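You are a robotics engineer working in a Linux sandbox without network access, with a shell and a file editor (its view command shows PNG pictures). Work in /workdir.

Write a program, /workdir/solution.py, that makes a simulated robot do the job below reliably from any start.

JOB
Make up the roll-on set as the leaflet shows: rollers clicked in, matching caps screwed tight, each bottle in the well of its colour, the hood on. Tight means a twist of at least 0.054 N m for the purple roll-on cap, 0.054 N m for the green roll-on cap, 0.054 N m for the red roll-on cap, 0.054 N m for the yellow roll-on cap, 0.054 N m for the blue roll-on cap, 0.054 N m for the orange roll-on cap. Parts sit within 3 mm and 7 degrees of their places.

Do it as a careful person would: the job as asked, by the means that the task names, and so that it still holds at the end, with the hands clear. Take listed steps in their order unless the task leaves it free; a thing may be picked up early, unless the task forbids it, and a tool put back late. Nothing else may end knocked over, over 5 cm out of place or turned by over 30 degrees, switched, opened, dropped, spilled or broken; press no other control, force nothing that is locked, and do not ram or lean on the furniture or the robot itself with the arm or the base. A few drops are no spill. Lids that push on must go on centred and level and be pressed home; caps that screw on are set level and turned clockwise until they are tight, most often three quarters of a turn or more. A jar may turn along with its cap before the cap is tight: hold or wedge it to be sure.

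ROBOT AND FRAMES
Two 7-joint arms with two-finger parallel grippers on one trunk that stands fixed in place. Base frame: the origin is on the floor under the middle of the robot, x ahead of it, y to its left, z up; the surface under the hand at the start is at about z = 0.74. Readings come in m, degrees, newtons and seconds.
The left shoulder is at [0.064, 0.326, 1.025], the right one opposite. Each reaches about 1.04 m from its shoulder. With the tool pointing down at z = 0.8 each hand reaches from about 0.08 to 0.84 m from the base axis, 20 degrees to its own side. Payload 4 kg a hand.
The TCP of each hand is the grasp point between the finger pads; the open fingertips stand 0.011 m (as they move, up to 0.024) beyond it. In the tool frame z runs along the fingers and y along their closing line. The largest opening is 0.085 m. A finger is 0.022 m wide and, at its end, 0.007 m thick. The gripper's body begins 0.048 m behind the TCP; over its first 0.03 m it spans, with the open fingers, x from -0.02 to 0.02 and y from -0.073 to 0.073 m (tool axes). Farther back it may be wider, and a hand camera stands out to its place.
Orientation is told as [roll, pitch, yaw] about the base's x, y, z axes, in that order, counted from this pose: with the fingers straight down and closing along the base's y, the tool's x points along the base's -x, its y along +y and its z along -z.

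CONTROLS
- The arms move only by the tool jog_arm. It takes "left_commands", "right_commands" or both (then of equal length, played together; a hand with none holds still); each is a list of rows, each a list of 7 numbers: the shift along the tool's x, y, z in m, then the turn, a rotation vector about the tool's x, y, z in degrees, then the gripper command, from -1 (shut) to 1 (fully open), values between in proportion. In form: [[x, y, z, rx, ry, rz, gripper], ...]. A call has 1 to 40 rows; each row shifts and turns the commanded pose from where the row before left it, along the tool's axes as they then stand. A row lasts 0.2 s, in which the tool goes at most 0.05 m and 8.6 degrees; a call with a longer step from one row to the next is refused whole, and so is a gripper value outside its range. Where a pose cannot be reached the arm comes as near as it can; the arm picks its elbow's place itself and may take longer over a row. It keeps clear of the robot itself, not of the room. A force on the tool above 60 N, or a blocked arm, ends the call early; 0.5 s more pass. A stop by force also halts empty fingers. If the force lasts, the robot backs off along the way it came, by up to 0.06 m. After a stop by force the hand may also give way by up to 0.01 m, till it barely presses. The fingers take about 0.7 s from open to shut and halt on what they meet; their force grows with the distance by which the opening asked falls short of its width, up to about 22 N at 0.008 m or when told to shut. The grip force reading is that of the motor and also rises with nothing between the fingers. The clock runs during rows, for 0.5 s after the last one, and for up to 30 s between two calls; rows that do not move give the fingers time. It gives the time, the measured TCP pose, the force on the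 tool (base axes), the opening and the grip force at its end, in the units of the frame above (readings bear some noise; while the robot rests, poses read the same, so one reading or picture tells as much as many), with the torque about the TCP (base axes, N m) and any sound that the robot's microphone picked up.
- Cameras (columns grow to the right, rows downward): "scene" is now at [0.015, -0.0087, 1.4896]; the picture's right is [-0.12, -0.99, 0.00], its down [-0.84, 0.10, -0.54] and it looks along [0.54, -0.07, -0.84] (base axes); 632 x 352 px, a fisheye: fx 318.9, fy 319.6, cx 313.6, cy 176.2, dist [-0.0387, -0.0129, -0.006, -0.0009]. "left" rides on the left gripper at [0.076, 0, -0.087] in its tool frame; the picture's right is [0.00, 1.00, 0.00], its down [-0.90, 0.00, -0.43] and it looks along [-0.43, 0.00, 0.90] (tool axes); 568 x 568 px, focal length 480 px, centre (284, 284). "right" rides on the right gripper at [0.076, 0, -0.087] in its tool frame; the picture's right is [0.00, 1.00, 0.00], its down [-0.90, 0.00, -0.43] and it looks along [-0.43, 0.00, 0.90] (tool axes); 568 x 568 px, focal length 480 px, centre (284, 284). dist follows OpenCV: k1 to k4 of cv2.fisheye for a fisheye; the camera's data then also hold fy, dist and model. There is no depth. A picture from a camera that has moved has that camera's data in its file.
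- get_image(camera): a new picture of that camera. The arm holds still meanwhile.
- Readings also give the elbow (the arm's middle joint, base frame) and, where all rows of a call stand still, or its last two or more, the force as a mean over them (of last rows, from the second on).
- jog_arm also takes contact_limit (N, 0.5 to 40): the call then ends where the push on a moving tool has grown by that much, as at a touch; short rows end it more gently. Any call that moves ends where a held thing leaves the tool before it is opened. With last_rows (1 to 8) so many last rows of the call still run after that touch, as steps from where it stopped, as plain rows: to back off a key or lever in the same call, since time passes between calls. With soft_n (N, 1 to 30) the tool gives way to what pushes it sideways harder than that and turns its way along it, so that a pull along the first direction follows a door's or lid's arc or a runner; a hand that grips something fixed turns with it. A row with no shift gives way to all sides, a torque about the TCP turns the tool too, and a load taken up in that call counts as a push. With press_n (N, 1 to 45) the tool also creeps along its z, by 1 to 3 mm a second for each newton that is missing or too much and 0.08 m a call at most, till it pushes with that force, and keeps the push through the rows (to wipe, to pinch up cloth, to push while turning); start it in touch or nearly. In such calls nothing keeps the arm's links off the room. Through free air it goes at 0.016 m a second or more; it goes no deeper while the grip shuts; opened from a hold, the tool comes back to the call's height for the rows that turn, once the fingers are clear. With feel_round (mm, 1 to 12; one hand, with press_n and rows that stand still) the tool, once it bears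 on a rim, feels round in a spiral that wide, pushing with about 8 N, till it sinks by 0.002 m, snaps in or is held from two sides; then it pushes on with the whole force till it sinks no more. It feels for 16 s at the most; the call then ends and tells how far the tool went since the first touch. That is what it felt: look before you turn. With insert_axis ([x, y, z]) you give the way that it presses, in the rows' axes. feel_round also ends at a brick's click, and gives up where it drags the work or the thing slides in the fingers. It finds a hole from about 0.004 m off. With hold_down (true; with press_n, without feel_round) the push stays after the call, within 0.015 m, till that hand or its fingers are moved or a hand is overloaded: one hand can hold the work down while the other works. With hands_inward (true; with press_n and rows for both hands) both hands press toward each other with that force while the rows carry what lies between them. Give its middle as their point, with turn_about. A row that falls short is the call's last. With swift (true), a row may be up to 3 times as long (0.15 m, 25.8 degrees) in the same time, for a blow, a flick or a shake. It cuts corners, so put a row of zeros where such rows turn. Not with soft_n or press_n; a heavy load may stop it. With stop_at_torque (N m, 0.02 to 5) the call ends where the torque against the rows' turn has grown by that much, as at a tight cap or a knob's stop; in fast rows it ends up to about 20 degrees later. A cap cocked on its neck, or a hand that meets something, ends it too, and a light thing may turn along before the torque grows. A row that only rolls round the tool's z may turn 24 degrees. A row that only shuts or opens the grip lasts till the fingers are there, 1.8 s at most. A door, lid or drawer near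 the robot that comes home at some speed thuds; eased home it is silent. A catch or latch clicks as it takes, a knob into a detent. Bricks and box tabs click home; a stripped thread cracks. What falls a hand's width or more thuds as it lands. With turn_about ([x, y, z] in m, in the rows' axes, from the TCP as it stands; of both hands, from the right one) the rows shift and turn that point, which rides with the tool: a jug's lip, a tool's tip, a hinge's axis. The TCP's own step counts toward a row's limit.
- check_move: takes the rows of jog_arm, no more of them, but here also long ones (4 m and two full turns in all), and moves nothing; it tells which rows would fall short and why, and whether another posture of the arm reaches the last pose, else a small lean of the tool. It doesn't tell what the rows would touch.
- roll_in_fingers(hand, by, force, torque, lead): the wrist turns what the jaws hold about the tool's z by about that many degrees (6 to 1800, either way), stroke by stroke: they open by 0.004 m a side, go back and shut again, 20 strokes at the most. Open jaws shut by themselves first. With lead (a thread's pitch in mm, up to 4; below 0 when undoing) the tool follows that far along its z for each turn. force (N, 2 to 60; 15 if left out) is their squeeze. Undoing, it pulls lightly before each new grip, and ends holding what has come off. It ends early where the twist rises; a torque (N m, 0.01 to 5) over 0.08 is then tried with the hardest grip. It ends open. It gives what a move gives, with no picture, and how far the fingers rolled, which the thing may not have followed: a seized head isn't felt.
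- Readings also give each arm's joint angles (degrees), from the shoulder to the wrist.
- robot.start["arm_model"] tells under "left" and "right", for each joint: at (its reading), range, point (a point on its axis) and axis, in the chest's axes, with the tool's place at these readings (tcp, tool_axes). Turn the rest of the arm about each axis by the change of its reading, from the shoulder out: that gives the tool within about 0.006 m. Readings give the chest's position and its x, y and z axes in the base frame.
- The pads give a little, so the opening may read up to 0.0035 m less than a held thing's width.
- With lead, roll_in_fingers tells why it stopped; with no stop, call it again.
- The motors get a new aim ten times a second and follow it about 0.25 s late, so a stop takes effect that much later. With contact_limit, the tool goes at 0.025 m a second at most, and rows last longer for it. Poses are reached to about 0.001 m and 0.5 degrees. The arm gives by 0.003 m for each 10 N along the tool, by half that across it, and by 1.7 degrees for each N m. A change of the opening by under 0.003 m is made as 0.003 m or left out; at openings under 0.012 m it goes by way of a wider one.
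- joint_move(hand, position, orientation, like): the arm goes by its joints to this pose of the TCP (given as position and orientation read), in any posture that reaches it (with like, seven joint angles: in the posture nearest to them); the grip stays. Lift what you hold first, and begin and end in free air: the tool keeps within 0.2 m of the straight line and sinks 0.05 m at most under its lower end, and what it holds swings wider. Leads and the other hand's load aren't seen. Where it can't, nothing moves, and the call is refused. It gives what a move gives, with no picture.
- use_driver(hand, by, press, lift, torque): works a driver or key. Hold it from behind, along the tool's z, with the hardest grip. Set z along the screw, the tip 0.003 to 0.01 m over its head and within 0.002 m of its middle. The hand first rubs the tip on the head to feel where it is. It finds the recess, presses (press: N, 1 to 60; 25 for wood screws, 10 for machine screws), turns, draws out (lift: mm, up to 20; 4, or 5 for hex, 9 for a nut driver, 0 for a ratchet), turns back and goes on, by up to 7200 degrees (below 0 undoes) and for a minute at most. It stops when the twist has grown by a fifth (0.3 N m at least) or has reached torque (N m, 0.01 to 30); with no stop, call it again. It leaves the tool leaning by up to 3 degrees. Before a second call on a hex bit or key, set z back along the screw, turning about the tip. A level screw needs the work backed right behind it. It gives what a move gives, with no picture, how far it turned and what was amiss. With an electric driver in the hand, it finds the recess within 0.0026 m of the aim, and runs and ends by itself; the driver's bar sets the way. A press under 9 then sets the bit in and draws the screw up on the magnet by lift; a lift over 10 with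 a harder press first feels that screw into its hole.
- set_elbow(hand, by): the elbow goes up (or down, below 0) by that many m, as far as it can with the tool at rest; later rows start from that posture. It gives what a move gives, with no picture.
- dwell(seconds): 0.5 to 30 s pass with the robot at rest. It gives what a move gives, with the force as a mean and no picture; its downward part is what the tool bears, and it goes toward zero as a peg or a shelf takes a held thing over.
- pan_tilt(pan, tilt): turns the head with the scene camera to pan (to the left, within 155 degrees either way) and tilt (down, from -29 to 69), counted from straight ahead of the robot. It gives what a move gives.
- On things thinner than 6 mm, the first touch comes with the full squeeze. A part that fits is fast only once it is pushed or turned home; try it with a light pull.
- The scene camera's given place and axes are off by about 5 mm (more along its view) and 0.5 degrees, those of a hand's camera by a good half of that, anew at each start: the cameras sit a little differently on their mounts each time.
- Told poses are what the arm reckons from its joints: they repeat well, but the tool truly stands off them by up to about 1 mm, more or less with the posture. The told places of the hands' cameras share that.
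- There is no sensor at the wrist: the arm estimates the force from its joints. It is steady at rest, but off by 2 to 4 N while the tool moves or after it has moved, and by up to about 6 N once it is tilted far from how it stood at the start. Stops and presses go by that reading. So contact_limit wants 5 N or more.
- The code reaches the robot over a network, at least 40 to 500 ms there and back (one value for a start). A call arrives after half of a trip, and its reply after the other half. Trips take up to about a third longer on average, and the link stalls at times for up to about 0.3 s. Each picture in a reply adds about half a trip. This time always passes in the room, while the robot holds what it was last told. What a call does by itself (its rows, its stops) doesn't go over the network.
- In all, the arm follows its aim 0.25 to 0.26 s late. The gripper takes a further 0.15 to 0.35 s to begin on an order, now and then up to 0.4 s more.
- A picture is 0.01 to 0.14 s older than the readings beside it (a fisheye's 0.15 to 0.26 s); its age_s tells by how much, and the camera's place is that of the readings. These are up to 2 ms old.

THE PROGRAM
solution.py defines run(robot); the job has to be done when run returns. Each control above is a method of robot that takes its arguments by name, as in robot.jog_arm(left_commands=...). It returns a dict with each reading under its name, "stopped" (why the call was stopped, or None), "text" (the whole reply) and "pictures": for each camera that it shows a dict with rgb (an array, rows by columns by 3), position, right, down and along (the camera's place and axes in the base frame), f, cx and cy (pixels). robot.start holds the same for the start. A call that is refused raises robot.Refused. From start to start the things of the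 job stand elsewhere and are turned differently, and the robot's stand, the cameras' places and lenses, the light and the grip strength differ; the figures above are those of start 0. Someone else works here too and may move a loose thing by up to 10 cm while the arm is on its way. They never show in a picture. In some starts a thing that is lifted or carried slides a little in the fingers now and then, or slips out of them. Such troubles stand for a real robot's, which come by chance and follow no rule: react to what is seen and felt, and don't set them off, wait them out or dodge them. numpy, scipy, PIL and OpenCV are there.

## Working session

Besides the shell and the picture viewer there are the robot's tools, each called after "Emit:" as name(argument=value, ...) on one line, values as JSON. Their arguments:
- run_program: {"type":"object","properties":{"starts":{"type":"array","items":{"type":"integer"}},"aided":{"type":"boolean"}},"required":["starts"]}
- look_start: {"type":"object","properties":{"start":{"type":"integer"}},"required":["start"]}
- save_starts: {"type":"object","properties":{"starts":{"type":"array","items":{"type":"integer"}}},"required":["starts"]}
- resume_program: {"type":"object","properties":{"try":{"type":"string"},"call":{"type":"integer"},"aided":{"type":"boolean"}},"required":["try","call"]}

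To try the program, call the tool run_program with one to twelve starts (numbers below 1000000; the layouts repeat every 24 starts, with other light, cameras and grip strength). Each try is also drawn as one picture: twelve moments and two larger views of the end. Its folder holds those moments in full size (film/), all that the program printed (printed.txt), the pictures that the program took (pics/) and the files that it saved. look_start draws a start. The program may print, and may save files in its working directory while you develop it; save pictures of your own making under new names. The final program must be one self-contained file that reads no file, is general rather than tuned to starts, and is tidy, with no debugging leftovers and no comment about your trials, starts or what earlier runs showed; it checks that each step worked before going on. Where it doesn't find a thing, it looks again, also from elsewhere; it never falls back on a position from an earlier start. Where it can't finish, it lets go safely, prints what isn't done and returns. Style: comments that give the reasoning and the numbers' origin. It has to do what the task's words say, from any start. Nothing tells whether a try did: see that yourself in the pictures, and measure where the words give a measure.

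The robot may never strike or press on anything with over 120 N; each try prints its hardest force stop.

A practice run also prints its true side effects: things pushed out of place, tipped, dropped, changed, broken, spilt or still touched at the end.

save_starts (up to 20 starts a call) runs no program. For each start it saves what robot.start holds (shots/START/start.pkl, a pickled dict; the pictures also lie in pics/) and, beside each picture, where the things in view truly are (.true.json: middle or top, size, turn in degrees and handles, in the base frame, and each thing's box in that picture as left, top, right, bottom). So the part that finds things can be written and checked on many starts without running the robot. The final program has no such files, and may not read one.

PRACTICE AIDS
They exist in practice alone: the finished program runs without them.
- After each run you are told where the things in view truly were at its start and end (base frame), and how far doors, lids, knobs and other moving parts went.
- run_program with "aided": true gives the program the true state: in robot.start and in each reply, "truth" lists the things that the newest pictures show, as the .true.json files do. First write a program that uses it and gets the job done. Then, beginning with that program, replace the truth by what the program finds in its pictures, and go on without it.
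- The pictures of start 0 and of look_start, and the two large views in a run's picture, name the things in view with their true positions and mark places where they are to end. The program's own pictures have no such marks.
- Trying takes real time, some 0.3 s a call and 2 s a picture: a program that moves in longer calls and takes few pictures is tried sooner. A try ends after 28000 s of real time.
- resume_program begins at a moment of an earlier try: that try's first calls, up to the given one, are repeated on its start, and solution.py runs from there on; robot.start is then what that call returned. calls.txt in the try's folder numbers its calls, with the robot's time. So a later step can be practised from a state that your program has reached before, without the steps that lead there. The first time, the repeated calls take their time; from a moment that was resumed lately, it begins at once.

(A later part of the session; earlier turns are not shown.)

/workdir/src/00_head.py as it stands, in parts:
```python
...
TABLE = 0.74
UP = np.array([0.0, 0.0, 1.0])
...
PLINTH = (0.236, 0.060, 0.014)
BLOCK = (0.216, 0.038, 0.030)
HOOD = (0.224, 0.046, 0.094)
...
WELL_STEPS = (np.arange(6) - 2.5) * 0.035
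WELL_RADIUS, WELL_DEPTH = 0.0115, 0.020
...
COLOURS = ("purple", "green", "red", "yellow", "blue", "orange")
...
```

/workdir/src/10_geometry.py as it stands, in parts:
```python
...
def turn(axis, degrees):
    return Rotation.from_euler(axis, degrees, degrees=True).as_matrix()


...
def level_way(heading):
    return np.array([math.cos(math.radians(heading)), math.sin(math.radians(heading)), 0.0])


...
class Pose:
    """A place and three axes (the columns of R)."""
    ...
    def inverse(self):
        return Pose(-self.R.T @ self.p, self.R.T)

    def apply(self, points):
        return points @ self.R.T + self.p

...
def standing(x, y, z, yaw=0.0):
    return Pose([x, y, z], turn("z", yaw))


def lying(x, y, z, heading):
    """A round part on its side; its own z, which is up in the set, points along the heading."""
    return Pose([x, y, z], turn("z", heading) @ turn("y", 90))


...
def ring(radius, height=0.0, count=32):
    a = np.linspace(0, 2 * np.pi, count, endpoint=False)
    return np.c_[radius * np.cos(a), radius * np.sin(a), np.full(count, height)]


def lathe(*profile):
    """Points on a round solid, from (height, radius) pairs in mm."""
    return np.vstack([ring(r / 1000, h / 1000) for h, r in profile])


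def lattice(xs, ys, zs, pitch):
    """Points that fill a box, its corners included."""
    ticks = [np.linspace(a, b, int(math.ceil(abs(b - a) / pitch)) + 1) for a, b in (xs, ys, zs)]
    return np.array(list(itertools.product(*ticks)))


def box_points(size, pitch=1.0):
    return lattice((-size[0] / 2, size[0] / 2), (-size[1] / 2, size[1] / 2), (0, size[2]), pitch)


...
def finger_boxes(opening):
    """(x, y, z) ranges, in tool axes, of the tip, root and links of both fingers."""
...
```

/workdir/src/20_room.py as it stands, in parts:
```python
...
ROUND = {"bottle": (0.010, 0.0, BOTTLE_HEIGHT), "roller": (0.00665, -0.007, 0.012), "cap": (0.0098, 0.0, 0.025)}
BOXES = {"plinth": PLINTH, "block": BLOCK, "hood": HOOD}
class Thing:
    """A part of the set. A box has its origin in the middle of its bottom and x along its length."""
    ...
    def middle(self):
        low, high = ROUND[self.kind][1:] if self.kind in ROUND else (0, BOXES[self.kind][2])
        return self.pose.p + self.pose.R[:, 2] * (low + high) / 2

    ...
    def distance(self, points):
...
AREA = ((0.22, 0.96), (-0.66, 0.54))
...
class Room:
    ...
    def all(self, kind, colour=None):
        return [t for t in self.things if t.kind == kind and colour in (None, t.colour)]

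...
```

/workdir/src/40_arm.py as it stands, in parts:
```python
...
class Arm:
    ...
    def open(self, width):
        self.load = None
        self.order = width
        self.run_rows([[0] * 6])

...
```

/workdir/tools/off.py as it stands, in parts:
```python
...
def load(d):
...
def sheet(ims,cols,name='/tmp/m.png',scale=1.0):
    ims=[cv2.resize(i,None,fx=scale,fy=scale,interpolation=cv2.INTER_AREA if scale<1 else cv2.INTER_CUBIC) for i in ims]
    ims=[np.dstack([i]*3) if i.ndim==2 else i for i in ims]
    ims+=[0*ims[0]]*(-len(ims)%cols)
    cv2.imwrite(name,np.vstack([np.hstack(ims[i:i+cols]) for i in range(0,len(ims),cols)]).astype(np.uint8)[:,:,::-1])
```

View /tmp/m.png

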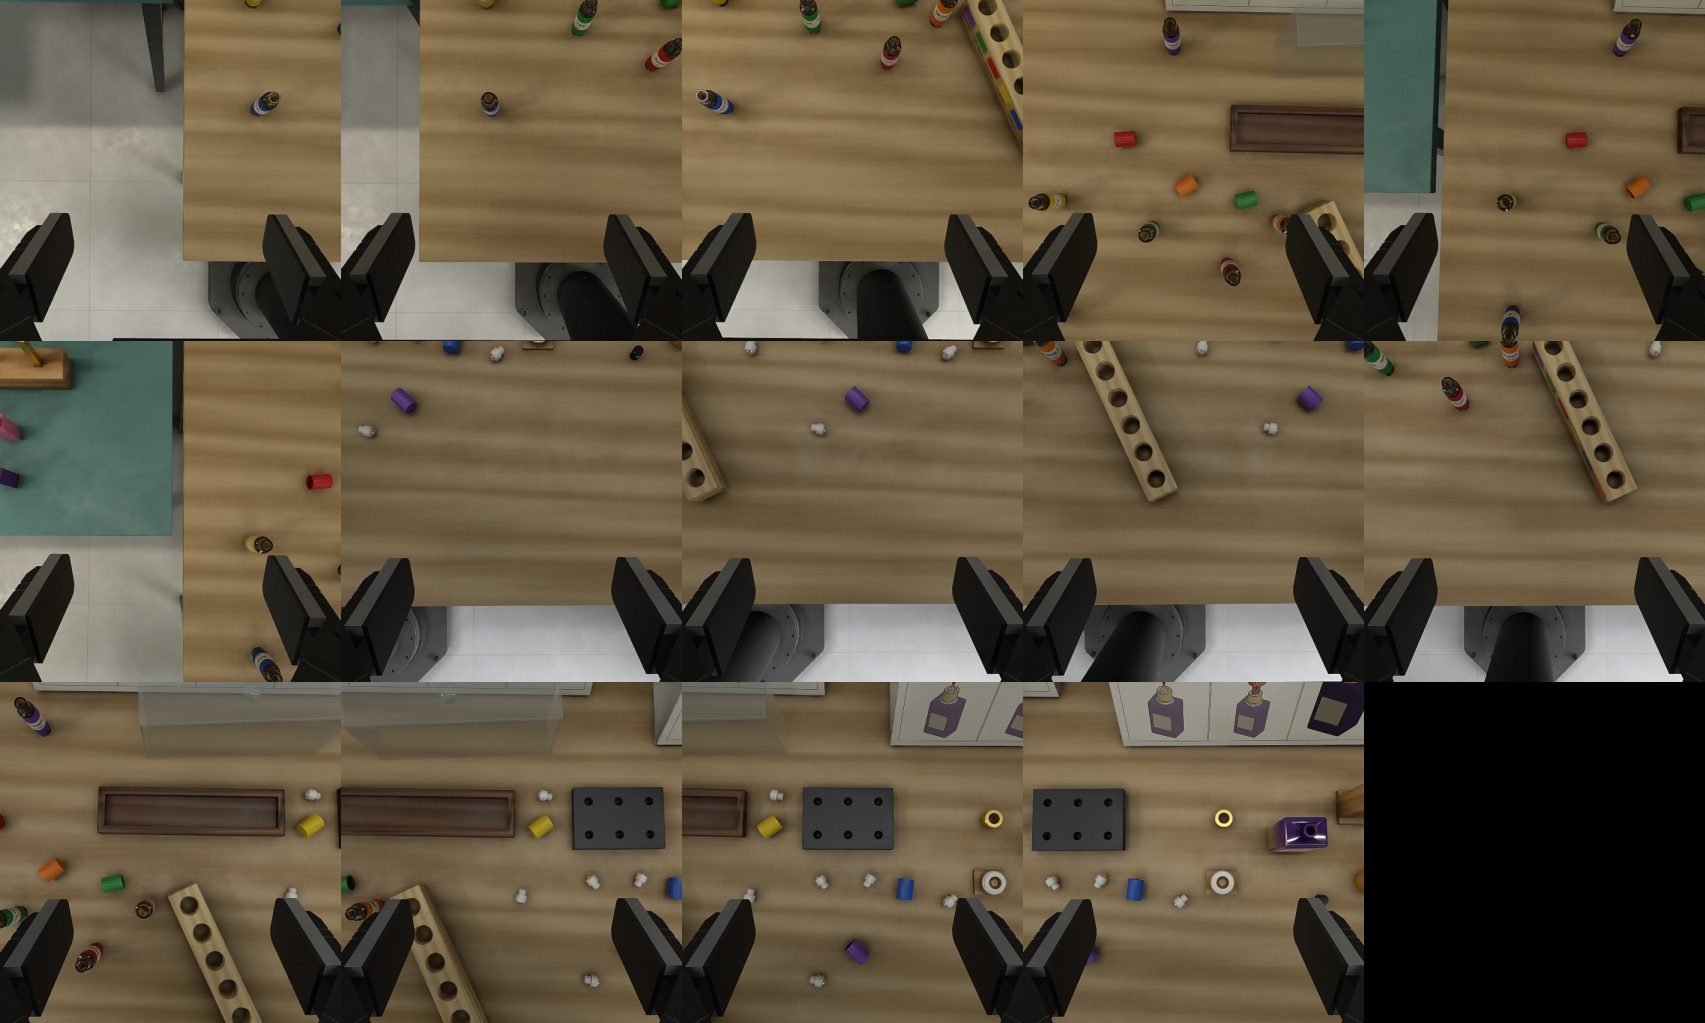

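```bash
cd /workdir; cat > src/30_vision.py <<'E'
# ---------------------------------------------------------------- pictures

class Camera:
    """A hand camera: its lens, and its place on the hand, which calibration sets right."""

    def __init__(self, mount, picture):
        self.mount = mount
        self.focal = picture["f"]
        # The told centre counts from a pixel's corner, OpenCV from its middle.
        self.centre = np.array([picture["cx"], picture["cy"]]) - 0.5
        self.wood = None

    def project(self, tool, points):
        seen = (tool @ self.mount).inverse().apply(points)
        return seen[..., :2] / np.maximum(seen[..., 2:], 0.01) * self.focal + self.centre


def sample(image, pixels, outside=np.nan):
    flat = pixels.reshape(-1, 2).astype(np.float32)
    count = len(flat)
    flat = np.resize(flat, (count // 1000 + 1, 1000, 2))
    values = cv2.remap(image, flat[..., 0], flat[..., 1], cv2.INTER_LINEAR,
                       borderMode=cv2.BORDER_CONSTANT, borderValue=(outside,) * 4)
    return values.reshape(-1, *image.shape[2:])[:count].reshape(pixels.shape[:-1] + image.shape[2:])


def paint(mask, pixels, value=1):
    cv2.fillConvexPoly(mask, cv2.convexHull(np.round(pixels).astype(np.int32)), value)


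class View:
    """A picture as logarithms of brightness, green/red and blue/red, each less that of the table's wood.
    That takes out the light's strength and colour, and shadows change the first channel alone."""

    def __init__(self, rgb, camera, tool, opening, load=None):
        self.rgb, self.camera, self.tool = rgb, camera, tool
        own = np.zeros(rgb.shape[:2], np.uint8)
        for points in [lattice(*box, 1.0) for box in finger_boxes(opening)] + ([] if load is None else [load]):
            paint(own, camera.project(Pose([0, 0, 0]), points))
        self.hidden = cv2.dilate(own, np.ones((9, 9), np.uint8)) > 0
        smooth = cv2.GaussianBlur(rgb.astype(np.float32), (0, 0), 0.8) + 6
        log = np.log(smooth)
        tone = np.dstack([np.log(smooth.mean(2)), log[..., 1] - log[..., 0], log[..., 2] - log[..., 0]])
        tone[self.hidden] = np.nan
        # The middle of the work area is mostly bare wood in any layout.
        patch = sample(tone, self.project(lattice((0.36, 0.72), (-0.45, 0.3), (TABLE, TABLE), 0.006)))
        patch = patch[np.isfinite(patch[:, 0])]
        self.wood=np.median(patch, 0); self.npatch=len(patch)
        self.tone = tone - self.wood

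    @property
    def eye(self):
        return (self.tool @ self.camera.mount).p

    def project(self, points):
        return self.camera.project(self.tool, points)

    def at(self, image, points):
        return sample(image, self.project(points))


E
python3 - <<'E'
exec(open('/workdir/tools/off.py').read())
import collections
S=collections.defaultdict(list)
for s in range(12):
    V,T,A=load(f'015_start{s}')
    print(s,' '.join('%s%d,%d,%d'%(v.arm[0],*(100*v.wood)) for v in V[::2]))
    for t in T:
        n=t['name']; c=np.array(t['centre']); key=None
        if 'roll-on cap' in n: key=n[:10]; P=c+lattice((-.004,.004),(-.004,.004),(.005,.005),.002)
        elif 'insert' in n: key='roller'; P=c+lattice((-.002,.002),(-.002,.002),(.003,.003),.002)
        elif 'roll-on bottle' in n: key='bot '+n[:5]
        elif any(k in n for k in('plinth','hood','holder','block')): key=n[-7:]; P=standing(c[0],c[1],c[2]+t['size'][2]/2-(0.014 if 'hood' in n else 0),t['yaw']).apply(lattice((-.05,.05),(-.018,.018),(0,0),.004))
        if key is None: continue
        vals=[]
        for v in V:
            if key.startswith('bot'):
                d=v.eye-c; d[2]=0; 
                if np.linalg.norm(d)<0.1: continue
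                P=c+d/np.linalg.norm(d)*0.01+np.array([[0,0,z] for z in(-.021,-.019,.008,.011)])
            x=v.at(v.tone,P)
            if np.isfinite(x).all(): vals.append(np.median(x,0))
        if vals: S[key].append(np.median(vals,0))
for k in sorted(S):
    x=np.array(S[k]); print('%-11s'%k,len(x),'min',np.round(x.min(0),2),'med',np.round(np.median(x,0),2),'max',np.round(x.max(0),2))
V,T,A=load('015_start0'); v=V[9]; w=V[4]
sheet([np.nan_to_num(np.clip(x.tone[...,i]*k+128,0,255)) for x in (v,w) for i,k in ((0,100),(1,400),(2,300))],3,scale=0.8)
E
```

```text
0 l476,0,-14 l474,0,-14 l479,0,-13 r482,-10,-29 r478,-10,-28 r456,-11,-30 r471,-10,-29
1 l456,-25,-65 l463,-26,-66 l448,-26,-66 r482,-20,-56 r467,-20,-56 r453,-21,-57 r466,-20,-56
2 l468,-14,-41 l474,-15,-43 l472,-15,-41 r482,-12,-37 r469,-13,-38 r455,-13,-36 r466,-12,-36
3 l466,-16,-44 l464,-16,-44 l455,-16,-43 r485,-14,-39 r464,-15,-41 r465,-16,-42 r469,-14,-39
4 l460,-17,-46 l470,-18,-47 l463,-17,-45 r471,-15,-43 r461,-16,-45 r454,-16,-46 r458,-15,-43
5 l453,-12,-38 l453,-13,-39 l445,-13,-37 r472,-12,-39 r462,-13,-40 r433,-13,-40 r444,-12,-39
6 l470,-17,-54 l469,-17,-54 l455,-17,-53 r457,-14,-43 r457,-15,-44 r456,-15,-45 r454,-14,-43
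7 l473,-24,-66 l463,-25,-70 l468,-25,-67 r472,-23,-65 r462,-23,-65 r437,-24,-67 r459,-23,-65
8 l481,-16,-39 l469,-16,-38 l477,-17,-38 r479,-13,-33 r478,-13,-34 r454,-14,-34 r476,-13,-34
9 l449,-19,-52 l453,-20,-55 l449,-20,-52 r444,-21,-56 r432,-22,-59 r423,-23,-60 r437,-22,-56
10 l469,-20,-52 l474,-20,-52 l484,-19,-49 r466,-16,-46 r465,-17,-48 r456,-17,-49 r461,-16,-46
11 l483,-22,-59 l482,-22,-60 l478,-22,-59 r487,-26,-64 r482,-26,-65 r461,-26,-66 r485,-26,-64
 holder     3 min [-0.42  0.13  0.38] med [-0.4   0.15  0.41] max [-0.24  0.16  0.44]
 plinth     12 min [-0.59 -0.12 -0.07] med [-0.33 -0.02  0.09] max [-0.1   0.02  0.21]
ay hood     11 min [0.07 0.08 0.22] med [0.16 0.09 0.25] max [0.37 0.11 0.28]
blue roll-  12 min [-0.46  0.48  1.25] med [-0.25  0.6   1.46] max [-0.11  0.69  1.63]
bot blue    12 min [-0.97 -0.04 -0.11] med [-0.75  0.26  0.89] max [-0.5   0.59  1.57]
bot green   12 min [-0.98  0.08  0.04] med [-0.73  0.4   0.22] max [-0.43  0.69  0.44]
bot orang   12 min [-0.82 -0.59 -1.49] med [-0.6  -0.41 -0.84] max [-0.25  0.02  0.03]
bot purpl   12 min [-0.96 -0.3   0.13] med [-0.59 -0.19  0.44] max [-0.34  0.03  0.7 ]
bot red r   12 min [-1.12 -1.26 -1.21] med [-0.79 -0.81 -0.75] max [-0.53 -0.2  -0.14]
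bot yello   11 min [-0.68 -0.12 -1.4 ] med [-0.42 -0.07 -0.61] max [-0.26  0.02 -0.28]
green roll  12 min [-0.66  0.72  0.47] med [-0.36  0.83  0.54] max [-0.27  0.93  0.63]
l block     12 min [ 0.03  0.   -0.05] med [ 0.17  0.01 -0.03] max [ 0.24  0.02 -0.  ]
orange rol  9 min [-0.24 -0.47 -1.19] med [-0.11 -0.44 -1.06] max [-0.02 -0.42 -0.95]
purple rol  12 min [-0.32 -0.24  0.68] med [-0.14 -0.18  0.72] max [ 0.06 -0.15  0.76]
red roll-o  12 min [-0.41 -1.16 -0.93] med [-0.34 -0.89 -0.66] max [-0.21 -0.76 -0.55]
roller      72 min [0.12 0.12 0.31] med [0.45 0.14 0.36] max [0.66 0.15 0.41]
yellow rol  12 min [-0.06 -0.02 -1.2 ] med [ 0.09 -0.01 -1.06] max [ 0.29  0.01 -0.79]
```

View /tmp/m.png

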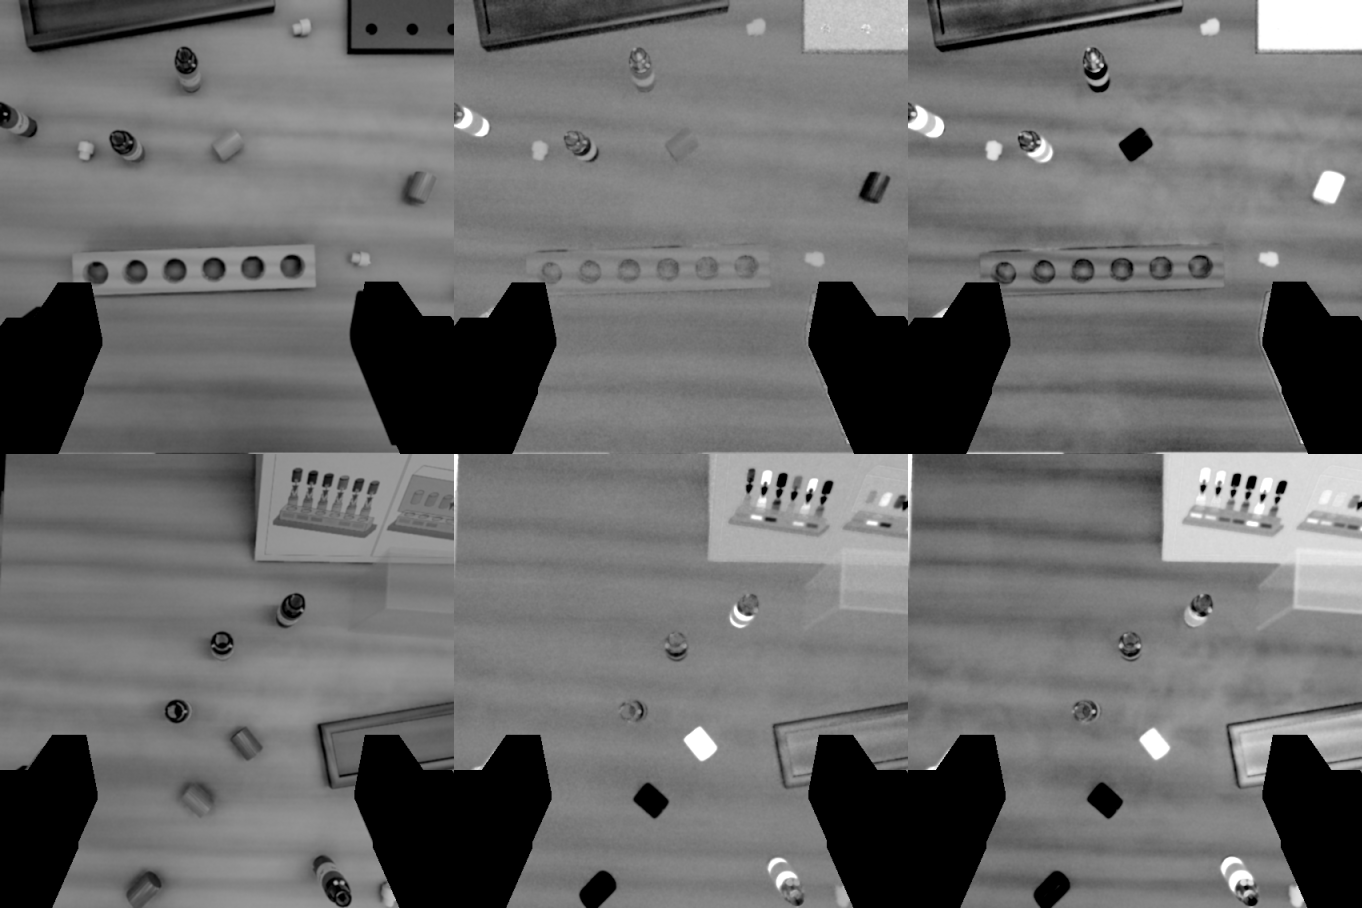

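```bash
cd /workdir; cat > src/30_vision.py <<'E'
# ---------------------------------------------------------------- pictures

# Log green/red and log blue/red of each colour, less those of the table's wood.
HUES = {"purple": (-0.18, 0.72), "green": (0.83, 0.54), "red": (-0.89, -0.66), "yellow": (0.0, -1.06),
        "blue": (0.6, 1.46), "orange": (-0.44, -1.06), "white": (0.14, 0.37)}


class Camera:
    """A hand camera: its lens, its place on the hand, and how it sees the table's wood."""

    def __init__(self, mount, picture):
        self.mount = mount
        self.focal = picture["f"]
        # The told centre counts from a pixel's corner, OpenCV from its middle.
        self.centre = np.array([picture["cx"], picture["cy"]]) - 0.5
        self.size = picture["rgb"].shape[:2]
        self.wood = None

    def project(self, tool, points):
        seen = (tool @ self.mount).inverse().apply(points)
        return seen[..., :2] / np.maximum(seen[..., 2:], 0.01) * self.focal + self.centre

    def covered(self, tool, solids, rim):
        """The pixels that convex solids cover, and a rim around them."""
        mask = np.zeros(self.size, np.uint8)
        for points in solids:
            pixels = np.clip(self.project(tool, points), -5000, 5000)
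            cv2.fillConvexPoly(mask, cv2.convexHull(np.round(pixels).astype(np.int32)), 1)
        return cv2.dilate(mask, np.ones((2 * rim + 1, 2 * rim + 1), np.uint8)) > 0

    def blind(self, opening, load=None):
        """The pixels behind the fingers and what they hold. The rim of 10 covers an uncalibrated mount."""
        solids = [lattice(*box, 1.0) for box in finger_boxes(opening)]
        return self.covered(Pose([0, 0, 0]), solids + ([] if load is None else [load]), 10)


def sample(image, pixels):
    """The image's values at the pixels; NaN outside it."""
    flat = pixels.reshape(-1, 2).astype(np.float32)
    count = len(flat)
    flat = np.resize(flat, (count // 1000 + 1, 1000, 2)) if count else np.zeros((1, 1, 2), np.float32)
    values = cv2.remap(image, flat[..., 0], flat[..., 1], cv2.INTER_LINEAR,
                       borderMode=cv2.BORDER_CONSTANT, borderValue=(np.nan,) * 4)
    return values.reshape(-1, *image.shape[2:])[:count].reshape(pixels.shape[:-1] + image.shape[2:])


def ramp(values, zero, one):
    return np.clip((values - zero) / (one - zero), 0, 1)


def mean_of(values, axis=None, empty=np.nan):
    """The mean of the values that are not NaN."""
    count = np.isfinite(values).sum(axis)
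    return np.where(count > 0, np.nansum(values, axis) / np.maximum(count, 1), empty)


class View:
    """A picture as logarithms of brightness, green/red and blue/red, each less that of the table's wood.
    That takes out the light's strength and colour, and a shadow changes the first of them alone."""

    def __init__(self, rgb, camera, tool, opening, load=None):
        self.camera, self.tool = camera, tool
        smooth = cv2.GaussianBlur(rgb.astype(np.float32), (0, 0), 0.8) + 6
        log = np.log(smooth)
        self.tone = np.dstack([np.log(smooth.mean(2)), log[..., 1] - log[..., 0], log[..., 2] - log[..., 0]])
        self.tone[camera.blind(opening, load)] = np.nan
        self.cues = {}

    @property
    def eye(self):
        return (self.tool @ self.camera.mount).p

    def project(self, points):
        return self.camera.project(self.tool, points)

    def cue(self, name):
        if name not in self.cues:
            self.cues[name] = self.work_out(name).astype(np.float32)
        return self.cues[name]

    def at(self, name, points):
        return sample(self.cue(name), self.project(points))

    def work_out(self, name):
        """An image that is about 1 on things of one kind, 0 on wood and NaN where nothing can be told."""
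        bright, green, blue = np.moveaxis(self.tone - self.camera.wood, 2, 0)
        if name in HUES:
            hue = np.array(HUES[name])
            along = (green * hue[0] + blue * hue[1]) / (hue @ hue)
            aside = (green * hue[1] - blue * hue[0]) / np.linalg.norm(hue)
            like = np.clip(along, 0, 1) * np.exp(-(aside / (0.06 + 0.17 * np.hypot(green, blue))) ** 2)
            # White lies on the way from wood to blue, and differs from the black holders by brightness.
            return like * ramp(along, 2.2, 1.6) * ramp(bright, -0.5, -0.2) if name == "white" else like
        # Brightness is counted from the lighter wood nearby, since the arms cast wide, soft shadows.
        small = cv2.resize(np.nan_to_num(np.minimum(bright, 0.3)), None, fx=0.125, fy=0.125)
        around = cv2.GaussianBlur(ndimage.percentile_filter(small, 65, 21), (0, 0), 4)
        dark = cv2.resize(around, bright.shape[::-1]) - bright
        if name == "dark":
            return dark
        if name == "solid":
            return np.maximum(ramp(np.hypot(green * 2, blue), 0.12, 0.42), ramp(dark, 0.2, 0.7))
        if name == "dark wood":
            return ramp(dark, 0.0, 0.6) * ramp(np.hypot(green * 2, blue), 0.48, 0.36)
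        # The hood adds 0.12 of blue with each sheet. Paper and floor, at 0.37, hide that.
        tint = cv2.GaussianBlur(blue + green, (0, 0), 1.0)
        paper = cv2.morphologyEx((tint > 0.45).astype(np.uint8), cv2.MORPH_OPEN, np.ones((7, 7), np.uint8))
        return np.where(cv2.dilate(paper, np.ones((7, 7), np.uint8)) > 0, np.nan, np.clip(tint / 0.25, -0.3, 1.3))


def learn_wood(views):
    """The middle of the work area is mostly bare wood in any layout."""
    patch = lattice((0.36, 0.72), (-0.45, 0.3), (TABLE, TABLE), 0.006)
    for camera in {view.camera for view in views}:
        tones = np.vstack([sample(v.tone, v.project(patch)) for v in views if v.camera is camera])
        camera.wood = np.nanmedian(tones, 0)


# ---------------------------------------------------------------- outlines

# Each shape is a list of convex solids in the thing's own axes.
SHAPES = {
    "bottle": [lathe((0, 9.3), (1, 10), (48.5, 10), (51, 8.6), (52.5, 6.7)), lathe((52, 6.5), (62, 6.5))],
    "roller": [lathe((0, 6.65), (8, 6.65), (9.5, 5.2)), lathe((-7, 3.6), (-6, 4.4), (0, 4.4))],
    "cap": [lathe((0, 9.8), (24.3, 9.8), (25, 9.1))],
    "block": [ring(WELL_RADIUS, BLOCK[2]) + [x, 0, 0] for x in WELL_STEPS],
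    "plinth": [np.vstack([box_points((PLINTH[0], PLINTH[1], 0.0125)), box_points((0.234, 0.058, PLINTH[2]))])],
    "hood": [box_points(HOOD)],
}
CUES = {"bottle": "solid", "roller": "white", "block": "dark", "plinth": "dark wood", "hood": "tint"}


def outline(view, shape, pose):
    """Points on the shape's outline (own axes), every 3 pixels, and the outward normals in the picture."""
    hulls = []
    for solid in shape:
        pixels = view.project(pose.apply(solid)).astype(np.float32)
        order = cv2.convexHull(pixels, returnPoints=False, clockwise=False)[:, 0]
        hulls.append((pixels[order], solid[order]))
    points, normals = [], []
    for pixels, corners in hulls:
        sides = np.roll(pixels, -1, 0) - pixels
        lengths = np.linalg.norm(sides, axis=1) + 1e-9
        starts = np.r_[0, np.cumsum(lengths)]
        ticks = np.arange(0, starts[-1], max(3, starts[-1] / 400))
        side = np.searchsorted(starts, ticks, "right") - 1
        share = ((ticks - starts[side]) / lengths[side])[:, None]
        normal = np.c_[sides[side, 1], -sides[side, 0]] / lengths[side, None]
        outside = pixels[side] + share * sides[side] + normal
        keep = np.ones(len(ticks), bool)
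        for other, _ in hulls:
            if other is not pixels:
                edge = np.roll(other, -1, 0) - other
                facing = np.c_[edge[:, 1], -edge[:, 0]] / (np.linalg.norm(edge, axis=1)[:, None] + 1e-9)
                keep &= (outside @ facing.T - (other * facing).sum(1)).max(1) > 1
        points.append((corners[side] + share * (np.roll(corners, -1, 0) - corners)[side])[keep])
        normals.append(normal[keep])
    return np.vstack(points), np.vstack(normals)


class Sighting:
    """One shape, sought by one cue in several views. What other things cover is left out."""

    def __init__(self, views, shape, cue, others=()):
        self.shape = shape
        self.layers = []
        solids = [thing.pose.apply(thing.points()) for thing in others]
        for view in views:
            image = view.cue(cue)
            if solids:
                image = np.where(view.camera.covered(view.tool, solids, 3), np.float32(np.nan), image)
            self.layers.append((view, image))

    def profiles(self, pose, offsets):
        for view, image in self.layers:
            points, normals = outline(view, self.shape, pose)
            pixels = view.project(pose.apply(points))
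            values = sample(image, pixels[:, None] + normals[:, None] * offsets[:, None])
            seen = np.isfinite(values).all(1)
            if seen.sum() >= 8:
                yield view, points[seen], normals[seen], pixels[seen], values[seen]

    def contrast(self, pose):
        """How much stronger the cue is just inside the outline than just outside. Few points count for less."""
        steps = [values[:, 0] - values[:, 1] for *_, values in self.profiles(pose, np.array([-2.5, 2.5]))]
        return float(np.concatenate(steps).sum() / (sum(map(len, steps)) + 10)) if steps else 0.0

    def edges(self, pose, reach):
        """For each outline point, the steepest fall of the cue within reach (pixels)."""
        offsets = np.arange(-reach - 2, reach + 2.01, 0.25)
        found = []
        for view, points, normals, pixels, values in self.profiles(pose, offsets):
            fall = -ndimage.gaussian_filter1d(values, 3, axis=1, order=1)[:, 8:-8]
            weight = np.sqrt(np.clip(fall.max(1) / max(np.percentile(fall.max(1), 70), 1e-6), 0, 1))
            found.append((view, points, normals, pixels + normals * offsets[8:-8][fall.argmax(1)][:, None], weight))
        return found

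    def solve(self, place, spread, reaches=(9, 5, 3, 2)):
        """The parameters, all zero at first, for which place() puts the outline on the edges.
        Spread is how far each may be off. One more parameter takes up the edge's shift by blur."""
        spread = np.r_[spread, 0.5]
        x = np.zeros(len(spread))
        for reach in reaches:
            edges = self.edges(place((x * spread)[:-1]), reach)
            if not edges:
                break

            def misfit(trial):
                pose = place((trial * spread)[:-1])
                return np.concatenate([trial] + [
                    (((view.project(pose.apply(points)) - targets) * normals).sum(1) + trial[-1] * spread[-1]) * weight
                    for view, points, normals, targets, weight in edges])

            x = least_squares(misfit, x, loss="cauchy", f_scale=max(0.7, reach / 4), max_nfev=12).x
        return (x * spread)[:-1]

    def refine(self, pose, rise=0.0, reaches=(9, 5, 3, 2)):
        """The pose, shifted and turned on the table to fit; its height may change by about rise."""
        def place(x):
            return Pose(pose.p + x[:3], turn("z", x[3]) @ pose.R)

        return place(self.solve(place, [0.005, 0.005, rise, 10.0], reaches))


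# ---------------------------------------------------------------- finding things

class Map:
    """A grid over a part of the table, on which the views are laid together."""

    def __init__(self, area, cell):
        self.cell = cell
        self.xs, self.ys = (np.arange(low, high, cell) for low, high in area)
        self.points = np.stack(np.meshgrid(self.xs, self.ys, [0.0], indexing="ij"), -1)[:, :, 0]

    def layers(self, views, cue, height):
        return np.array([view.at(cue, self.points + UP * height) for view in views])

    def offsets(self, radius):
        ticks = np.arange(-round(radius / self.cell), round(radius / self.cell) + 1) * self.cell
        return np.meshgrid(ticks, ticks, indexing="ij")

    @staticmethod
    def stand_out(image, inner, outer):
        """The mean under one template less that under another, where enough of both is seen."""
        means = []
        for template in (inner, outer):
            kernel = template.astype(np.float32) / template.sum()
            seen = cv2.filter2D(np.isfinite(image).astype(np.float32), -1, kernel, borderType=cv2.BORDER_CONSTANT)
            total = cv2.filter2D(np.nan_to_num(image).astype(np.float32), -1, kernel, borderType=cv2.BORDER_CONSTANT)
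            means.append(np.where(seen > (0.6 if template is inner else 0.25), total / np.maximum(seen, 0.1), np.nan))
        return means[0] - means[1]

    def peaks(self, score, apart, least, count):
        score = np.nan_to_num(score)
        tops = np.argwhere((score == ndimage.maximum_filter(score, round(2 * apart / self.cell))) & (score > least))
        return sorted(map(tuple, tops), key=lambda cell: -score[cell])[:count]

    def spots(self, views, cue, height, radius, gap, count):
        """Places where the cue fills a disc but not the ring at the gap's distance around it."""
        away = np.hypot(*self.offsets(gap + 0.004))
        disc, rim = away <= radius, (away >= gap) & (away <= gap + 0.004)
        score = mean_of(np.array([self.stand_out(layer, disc, rim) for layer in self.layers(views, cue, height)]), 0)
        return [self.points[cell] for cell in self.peaks(score, 0.012, 0.15, count)]


def facing(views, point, count=3):
    """The views that show a point, the nearest first."""
    seen = [view for view in views if np.isfinite(sample(view.tone, view.project(point + ring(0.012, 0, 6)))).all()]
    return sorted(seen, key=lambda view: np.linalg.norm(view.eye - point))[:count]


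def find_box(views, kind, area, others=()):
    """The best match for the plinth, the block or the hood, and its contrast."""
    length, width, height = BOXES[kind]
    grid = Map(area, 0.003)
    # The hood is sought by its footprint, which every view shows tinted; the others by their tops.
    layers = grid.layers(views, CUES[kind], TABLE + (0 if kind == "hood" else height))
    image = np.fmin.reduce(layers) if kind == "hood" else mean_of(layers, 0)
    dx, dy = grid.offsets(length / 2 + 0.02)
    yaws, scores = np.arange(-180, 0, 4.0), []
    for yaw in yaws:
        c, s, _ = level_way(yaw)
        u, v = abs(dx * c + dy * s), abs(dy * c - dx * s)
        inner = (u < length / 2) & (v < width / 2)
        outer = (u < length / 2 + 0.012) & (v < width / 2 + 0.012) & ~inner
        if kind == "block":
            to_well = np.hypot(abs(u[..., None] - WELL_STEPS[3:]).min(-1), v)
            inner, outer = to_well < WELL_RADIUS - 0.002, inner & (to_well > WELL_RADIUS + 0.001)
        scores.append(np.nan_to_num(grid.stand_out(image, inner, outer)))
    scores = np.array(scores)
    best, most = None, 0.0
    for cell in grid.peaks(scores.max(0), 0.02, 0.05, 4):
        sighting = Sighting(facing(views, grid.points[cell] + UP * TABLE, 5), SHAPES[kind], CUES[kind], others)
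        pose = standing(*grid.points[cell][:2], TABLE, yaws[scores[(slice(None),) + cell].argmax()])
        pose = sighting.refine(pose, reaches=(16, 12, 8, 5, 3, 2))
        contrast = sighting.contrast(pose)
        if contrast > most:
            best, most = Thing(kind, pose), contrast
    return best, most


def resting_poses(kind, point):
    """The ways in which a round part can rest on the table with its middle over a point."""
    radius, low, high = ROUND[kind]
    middle = (low + high) / 2
    poses = [lying(*(point - level_way(h) * middle)[:2], TABLE + radius, h) for h in range(0, 360, 20)]
    return poses + [standing(*point[:2], TABLE - low), Pose(point + UP * (TABLE + high), turn("x", 180))]


def label_colours(views, bottle):
    """How much of each colour the views show on a bottle's two coloured bands."""
    votes = np.zeros(len(COLOURS))
    for view in views:
        for height in (0.008, 0.011, 0.014, 0.038, 0.041, 0.044):
            normals = ring(1.0, 0, 24) @ bottle.pose.R.T
            points = bottle.pose.p + bottle.pose.R[:, 2] * height + normals * ROUND["bottle"][0]
            sight = view.eye - points
            frontal = np.maximum(0, (sight * normals).sum(1) / np.linalg.norm(sight, axis=1) - 0.2)
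            votes += [np.nansum(view.at(colour, points) * frontal) for colour in COLOURS]
    return votes / max(votes.sum(), 0.5)


def open_end_lead(views, cap):
    """Above zero if the cap's pose has its ends right: the views look into the open one, which is darker."""
    darkness = []
    for height, outward in ((0.0, -1), (ROUND["cap"][2], 1)):
        total = weight = 0.0
        for view in views:
            centre = cap.pose.p + cap.pose.R[:, 2] * height
            sight = view.eye - centre
            frontal = outward * sight @ cap.pose.R[:, 2] / np.linalg.norm(sight) - 0.15
            face = view.at("dark", cap.pose.apply(np.vstack([ring(0.002, height), ring(0.005, height)])))
            whole = view.at("dark", cap.middle + ring(0.004, 0.008))
            if frontal > 0 and np.isfinite(face).all() and np.isfinite(whole).all():
                total += frontal * (face.mean() - whole.mean())
                weight += frontal
        darkness.append((total / max(weight, 1e-6), weight))
    return darkness


def find_round(views, kind, colour, area, others, count):
    """Bottles, rollers or one colour's cap: (thing, contrast) pairs, the clearest first."""
    grid = Map(area, 0.0015)
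    cue = colour if kind == "cap" else CUES[kind]
    radius, low, high = ROUND[kind]
    if kind == "bottle":
        spots = grid.spots(views, "solid", TABLE + 0.05, 0.007, 0.018, count + 8)
    else:
        spots = grid.spots(views, cue, TABLE + radius, radius * 0.75, (high - low) * 0.7, count + 4)
    found = []
    for point in spots:
        if any(thing.kind != "hood" and thing.distance(point[None] + UP * (TABLE + 0.007))[0] < 0 for thing in others):
            continue
        sighting = Sighting(facing(views, point + UP * (TABLE + radius)), SHAPES[kind], cue,
                            [thing for thing in others if thing.kind in ROUND])
        poses = [standing(*point[:2], TABLE)] if kind == "bottle" else resting_poses(kind, point)
        poses = sorted(poses, key=sighting.contrast)[-6:]
        pose = max((sighting.refine(pose, reaches=(6, 3, 2)) for pose in poses), key=sighting.contrast)
        found.append((Thing(kind, pose, colour), sighting.contrast(pose)))
    return sorted(found, key=lambda pair: -pair[1])


E
cat > /tmp/t1.py <<'E'
exec(open('/workdir/tools/off.py').read())
def near(T,key,p):
    c=[t for t in T if key in t['name']]
    if not c: return 'none'
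    t=min(c,key=lambda t:np.linalg.norm(np.array(t['centre'][:2])-p[:2])); return '%.1f'%(1000*np.linalg.norm(np.array(t['centre'][:2])-p[:2]))
for d in sys.argv[1:]:
    t0=time.time(); V,T,A=load(d); learn_wood(V); things=[]; print(d)
    for kind in ('block','plinth','hood'):
        b,c=find_box(V,kind,AREA); things.append(b)
        ty=[t['yaw'] for t in T if kind in t['name']]
        print('  ',kind,near(T,kind,b.pose.p),'yaw %.1f'%((b.pose.yaw-ty[0]+90)%180-90 if ty else 99),'c %.2f'%c,end=';')
    print('%.1fs'%(time.time()-t0))
    for col in COLOURS:
        F=find_round(V,'cap',col,AREA,things,1)
        print('  ',col,[(near(T,col+' roll-on cap',t.middle),round(c,2),t.lies) for t,c in F[:2]],np.round(open_end_lead(facing(V,F[0][0].middle,9),F[0][0]),2).ravel()); things.append(F[0][0])
    F=find_round(V,'bottle',None,AREA,things,6)
    print('   bottles',' '.join('%s:%s/%.2f/%.2f'%(col:=COLOURS[(l:=label_colours(V,t)).argmax()],near([t for t in T if col in t['name']],'bottle',t.middle),c,l.max()) for t,c in F[:8])); things+=[t for t,c in F[:6]]
    F=find_round(V,'roller',None,AREA,things,6)
    print('   rollers',' '.join('%s/%.2f%s'%(near(T,'insert',t.middle),c,'' if t.lies else 'U') for t,c in F[:8]),'%.1fs'%(time.time()-t0))
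E
python3 /tmp/t1.py 015_start0 015_start6 015_start9
```

```text
015_start0
   block 31.7 yaw -0.3 c 0.64;   plinth 3.1 yaw 0.3 c 0.37;   hood 202.3 yaw 2.1 c 0.58;15.7s
   purple [('3.4', 0.57, np.True_), ('518.2', 0.33, np.True_)] [0.52 0.08 0.   0.  ]
   green [('2.8', 0.63, np.True_), ('122.9', 0.1, np.False_)] [0. 0. 0. 0.]
   red [('2.1', 0.54, np.True_), ('159.9', 0.15, np.True_)] [0.46 0.25 1.01 0.09]
   yellow [('2.1', 0.64, np.True_), ('66.6', 0.16, np.True_)] [0.46 0.06 0.79 0.23]
   blue [('4.2', 0.71, np.True_), ('452.8', 0.15, np.False_)] [0.53 0.26 0.   0.  ]
   orange [('0.5', 0.6, np.True_), ('140.1', 0.17, np.True_)] [0.96 0.49 0.   0.  ]
   bottles green:2.3/0.66/0.90 blue:2.9/0.64/0.92 orange:2.5/0.62/0.90 red:2.9/0.61/0.94 purple:2.0/0.55/0.91 yellow:2.0/0.54/0.83 orange:781.6/0.12/0.42 orange:816.3/0.06/0.57
   rollers 2.8/0.64 2.7/0.62 3.4/0.59 3.3/0.59 3.0/0.50 2.2/0.48 291.8/0.35 413.0/0.31 71.0s
015_start6
   block 1.9 yaw -0.0 c 0.80;   plinth 74.6 yaw 0.1 c 0.16;   hood 459.2 yaw -1.8 c 1.34;16.0s
   purple [('1.4', 0.63, np.True_), ('444.1', 0.31, np.True_)] [0.97 0.02 0.74 0.35]
   green [('1.0', 0.51, np.True_), ('124.3', 0.08, np.True_)] [0.01 0.02 0.   0.  ]
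   red [('2.0', 0.55, np.True_), ('208.6', 0.11, np.True_)] [0.53 0.31 0.18 0.03]
   yellow [('278.2', 0.15, np.False_), ('495.6', 0.14, np.True_)] [-0.17  1.56  0.    0.  ]
   blue [('1.6', 0.79, np.True_), ('665.6', 0.23, np.False_)] [0. 0. 0. 0.]
   orange [('none', 0.57, np.True_), ('none', 0.14, np.True_)] [0.15 0.11 0.56 0.13]
   bottles green:1.3/0.59/0.81 purple:2.2/0.54/0.95 orange:1.3/0.52/0.87 blue:3.4/0.50/0.81 yellow:3.4/0.49/0.63 red:4.5/0.41/0.88 orange:642.2/0.09/0.54 blue:719.6/0.04/0.69
   rollers 1.6/0.74 0.8/0.73 1.1/0.71 1.6/0.68 1.3/0.53 147.3/0.38 297.2/0.30 193.5/0.27 68.2s
015_start9
   block 2.6 yaw -0.7 c 0.72;   plinth 3.3 yaw 0.4 c 0.25;   hood 3.0 yaw -0.2 c 0.97;15.7s
   purple [('3.0', 0.62, np.True_), ('354.1', 0.28, np.True_)] [0.61 0.03 0.9  0.3 ]
   green [('2.9', 0.63, np.True_), ('256.9', 0.22, np.False_)] [0.09 0.3  1.3  0.06]
   red [('0.9', 0.38, np.True_), ('82.0', 0.01, np.True_)] [0. 0. 0. 0.]
   yellow [('2.9', 0.64, np.True_), ('331.3', 0.17, np.True_)] [1.09 0.11 0.79 0.13]
   blue [('3.1', 0.69, np.True_), ('528.8', 0.13, np.True_)] [0.97 0.25 0.41 0.04]
   orange [('2.1', 0.69, np.True_), ('289.9', 0.13, np.True_)] [0. 0. 0. 0.]
   bottles purple:2.2/0.83/1.00 yellow:2.5/0.69/0.88 red:2.9/0.66/0.89 orange:2.6/0.65/0.87 blue:2.9/0.64/0.97 green:2.5/0.53/0.94 orange:548.7/0.18/0.51 yellow:546.0/0.02/0.36
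   rollers 2.9/0.83 2.9/0.80 3.0/0.79 2.3/0.78 3.2/0.65 2.9/0.63 300.5/0.43 535.9/0.41U 69.9s
```

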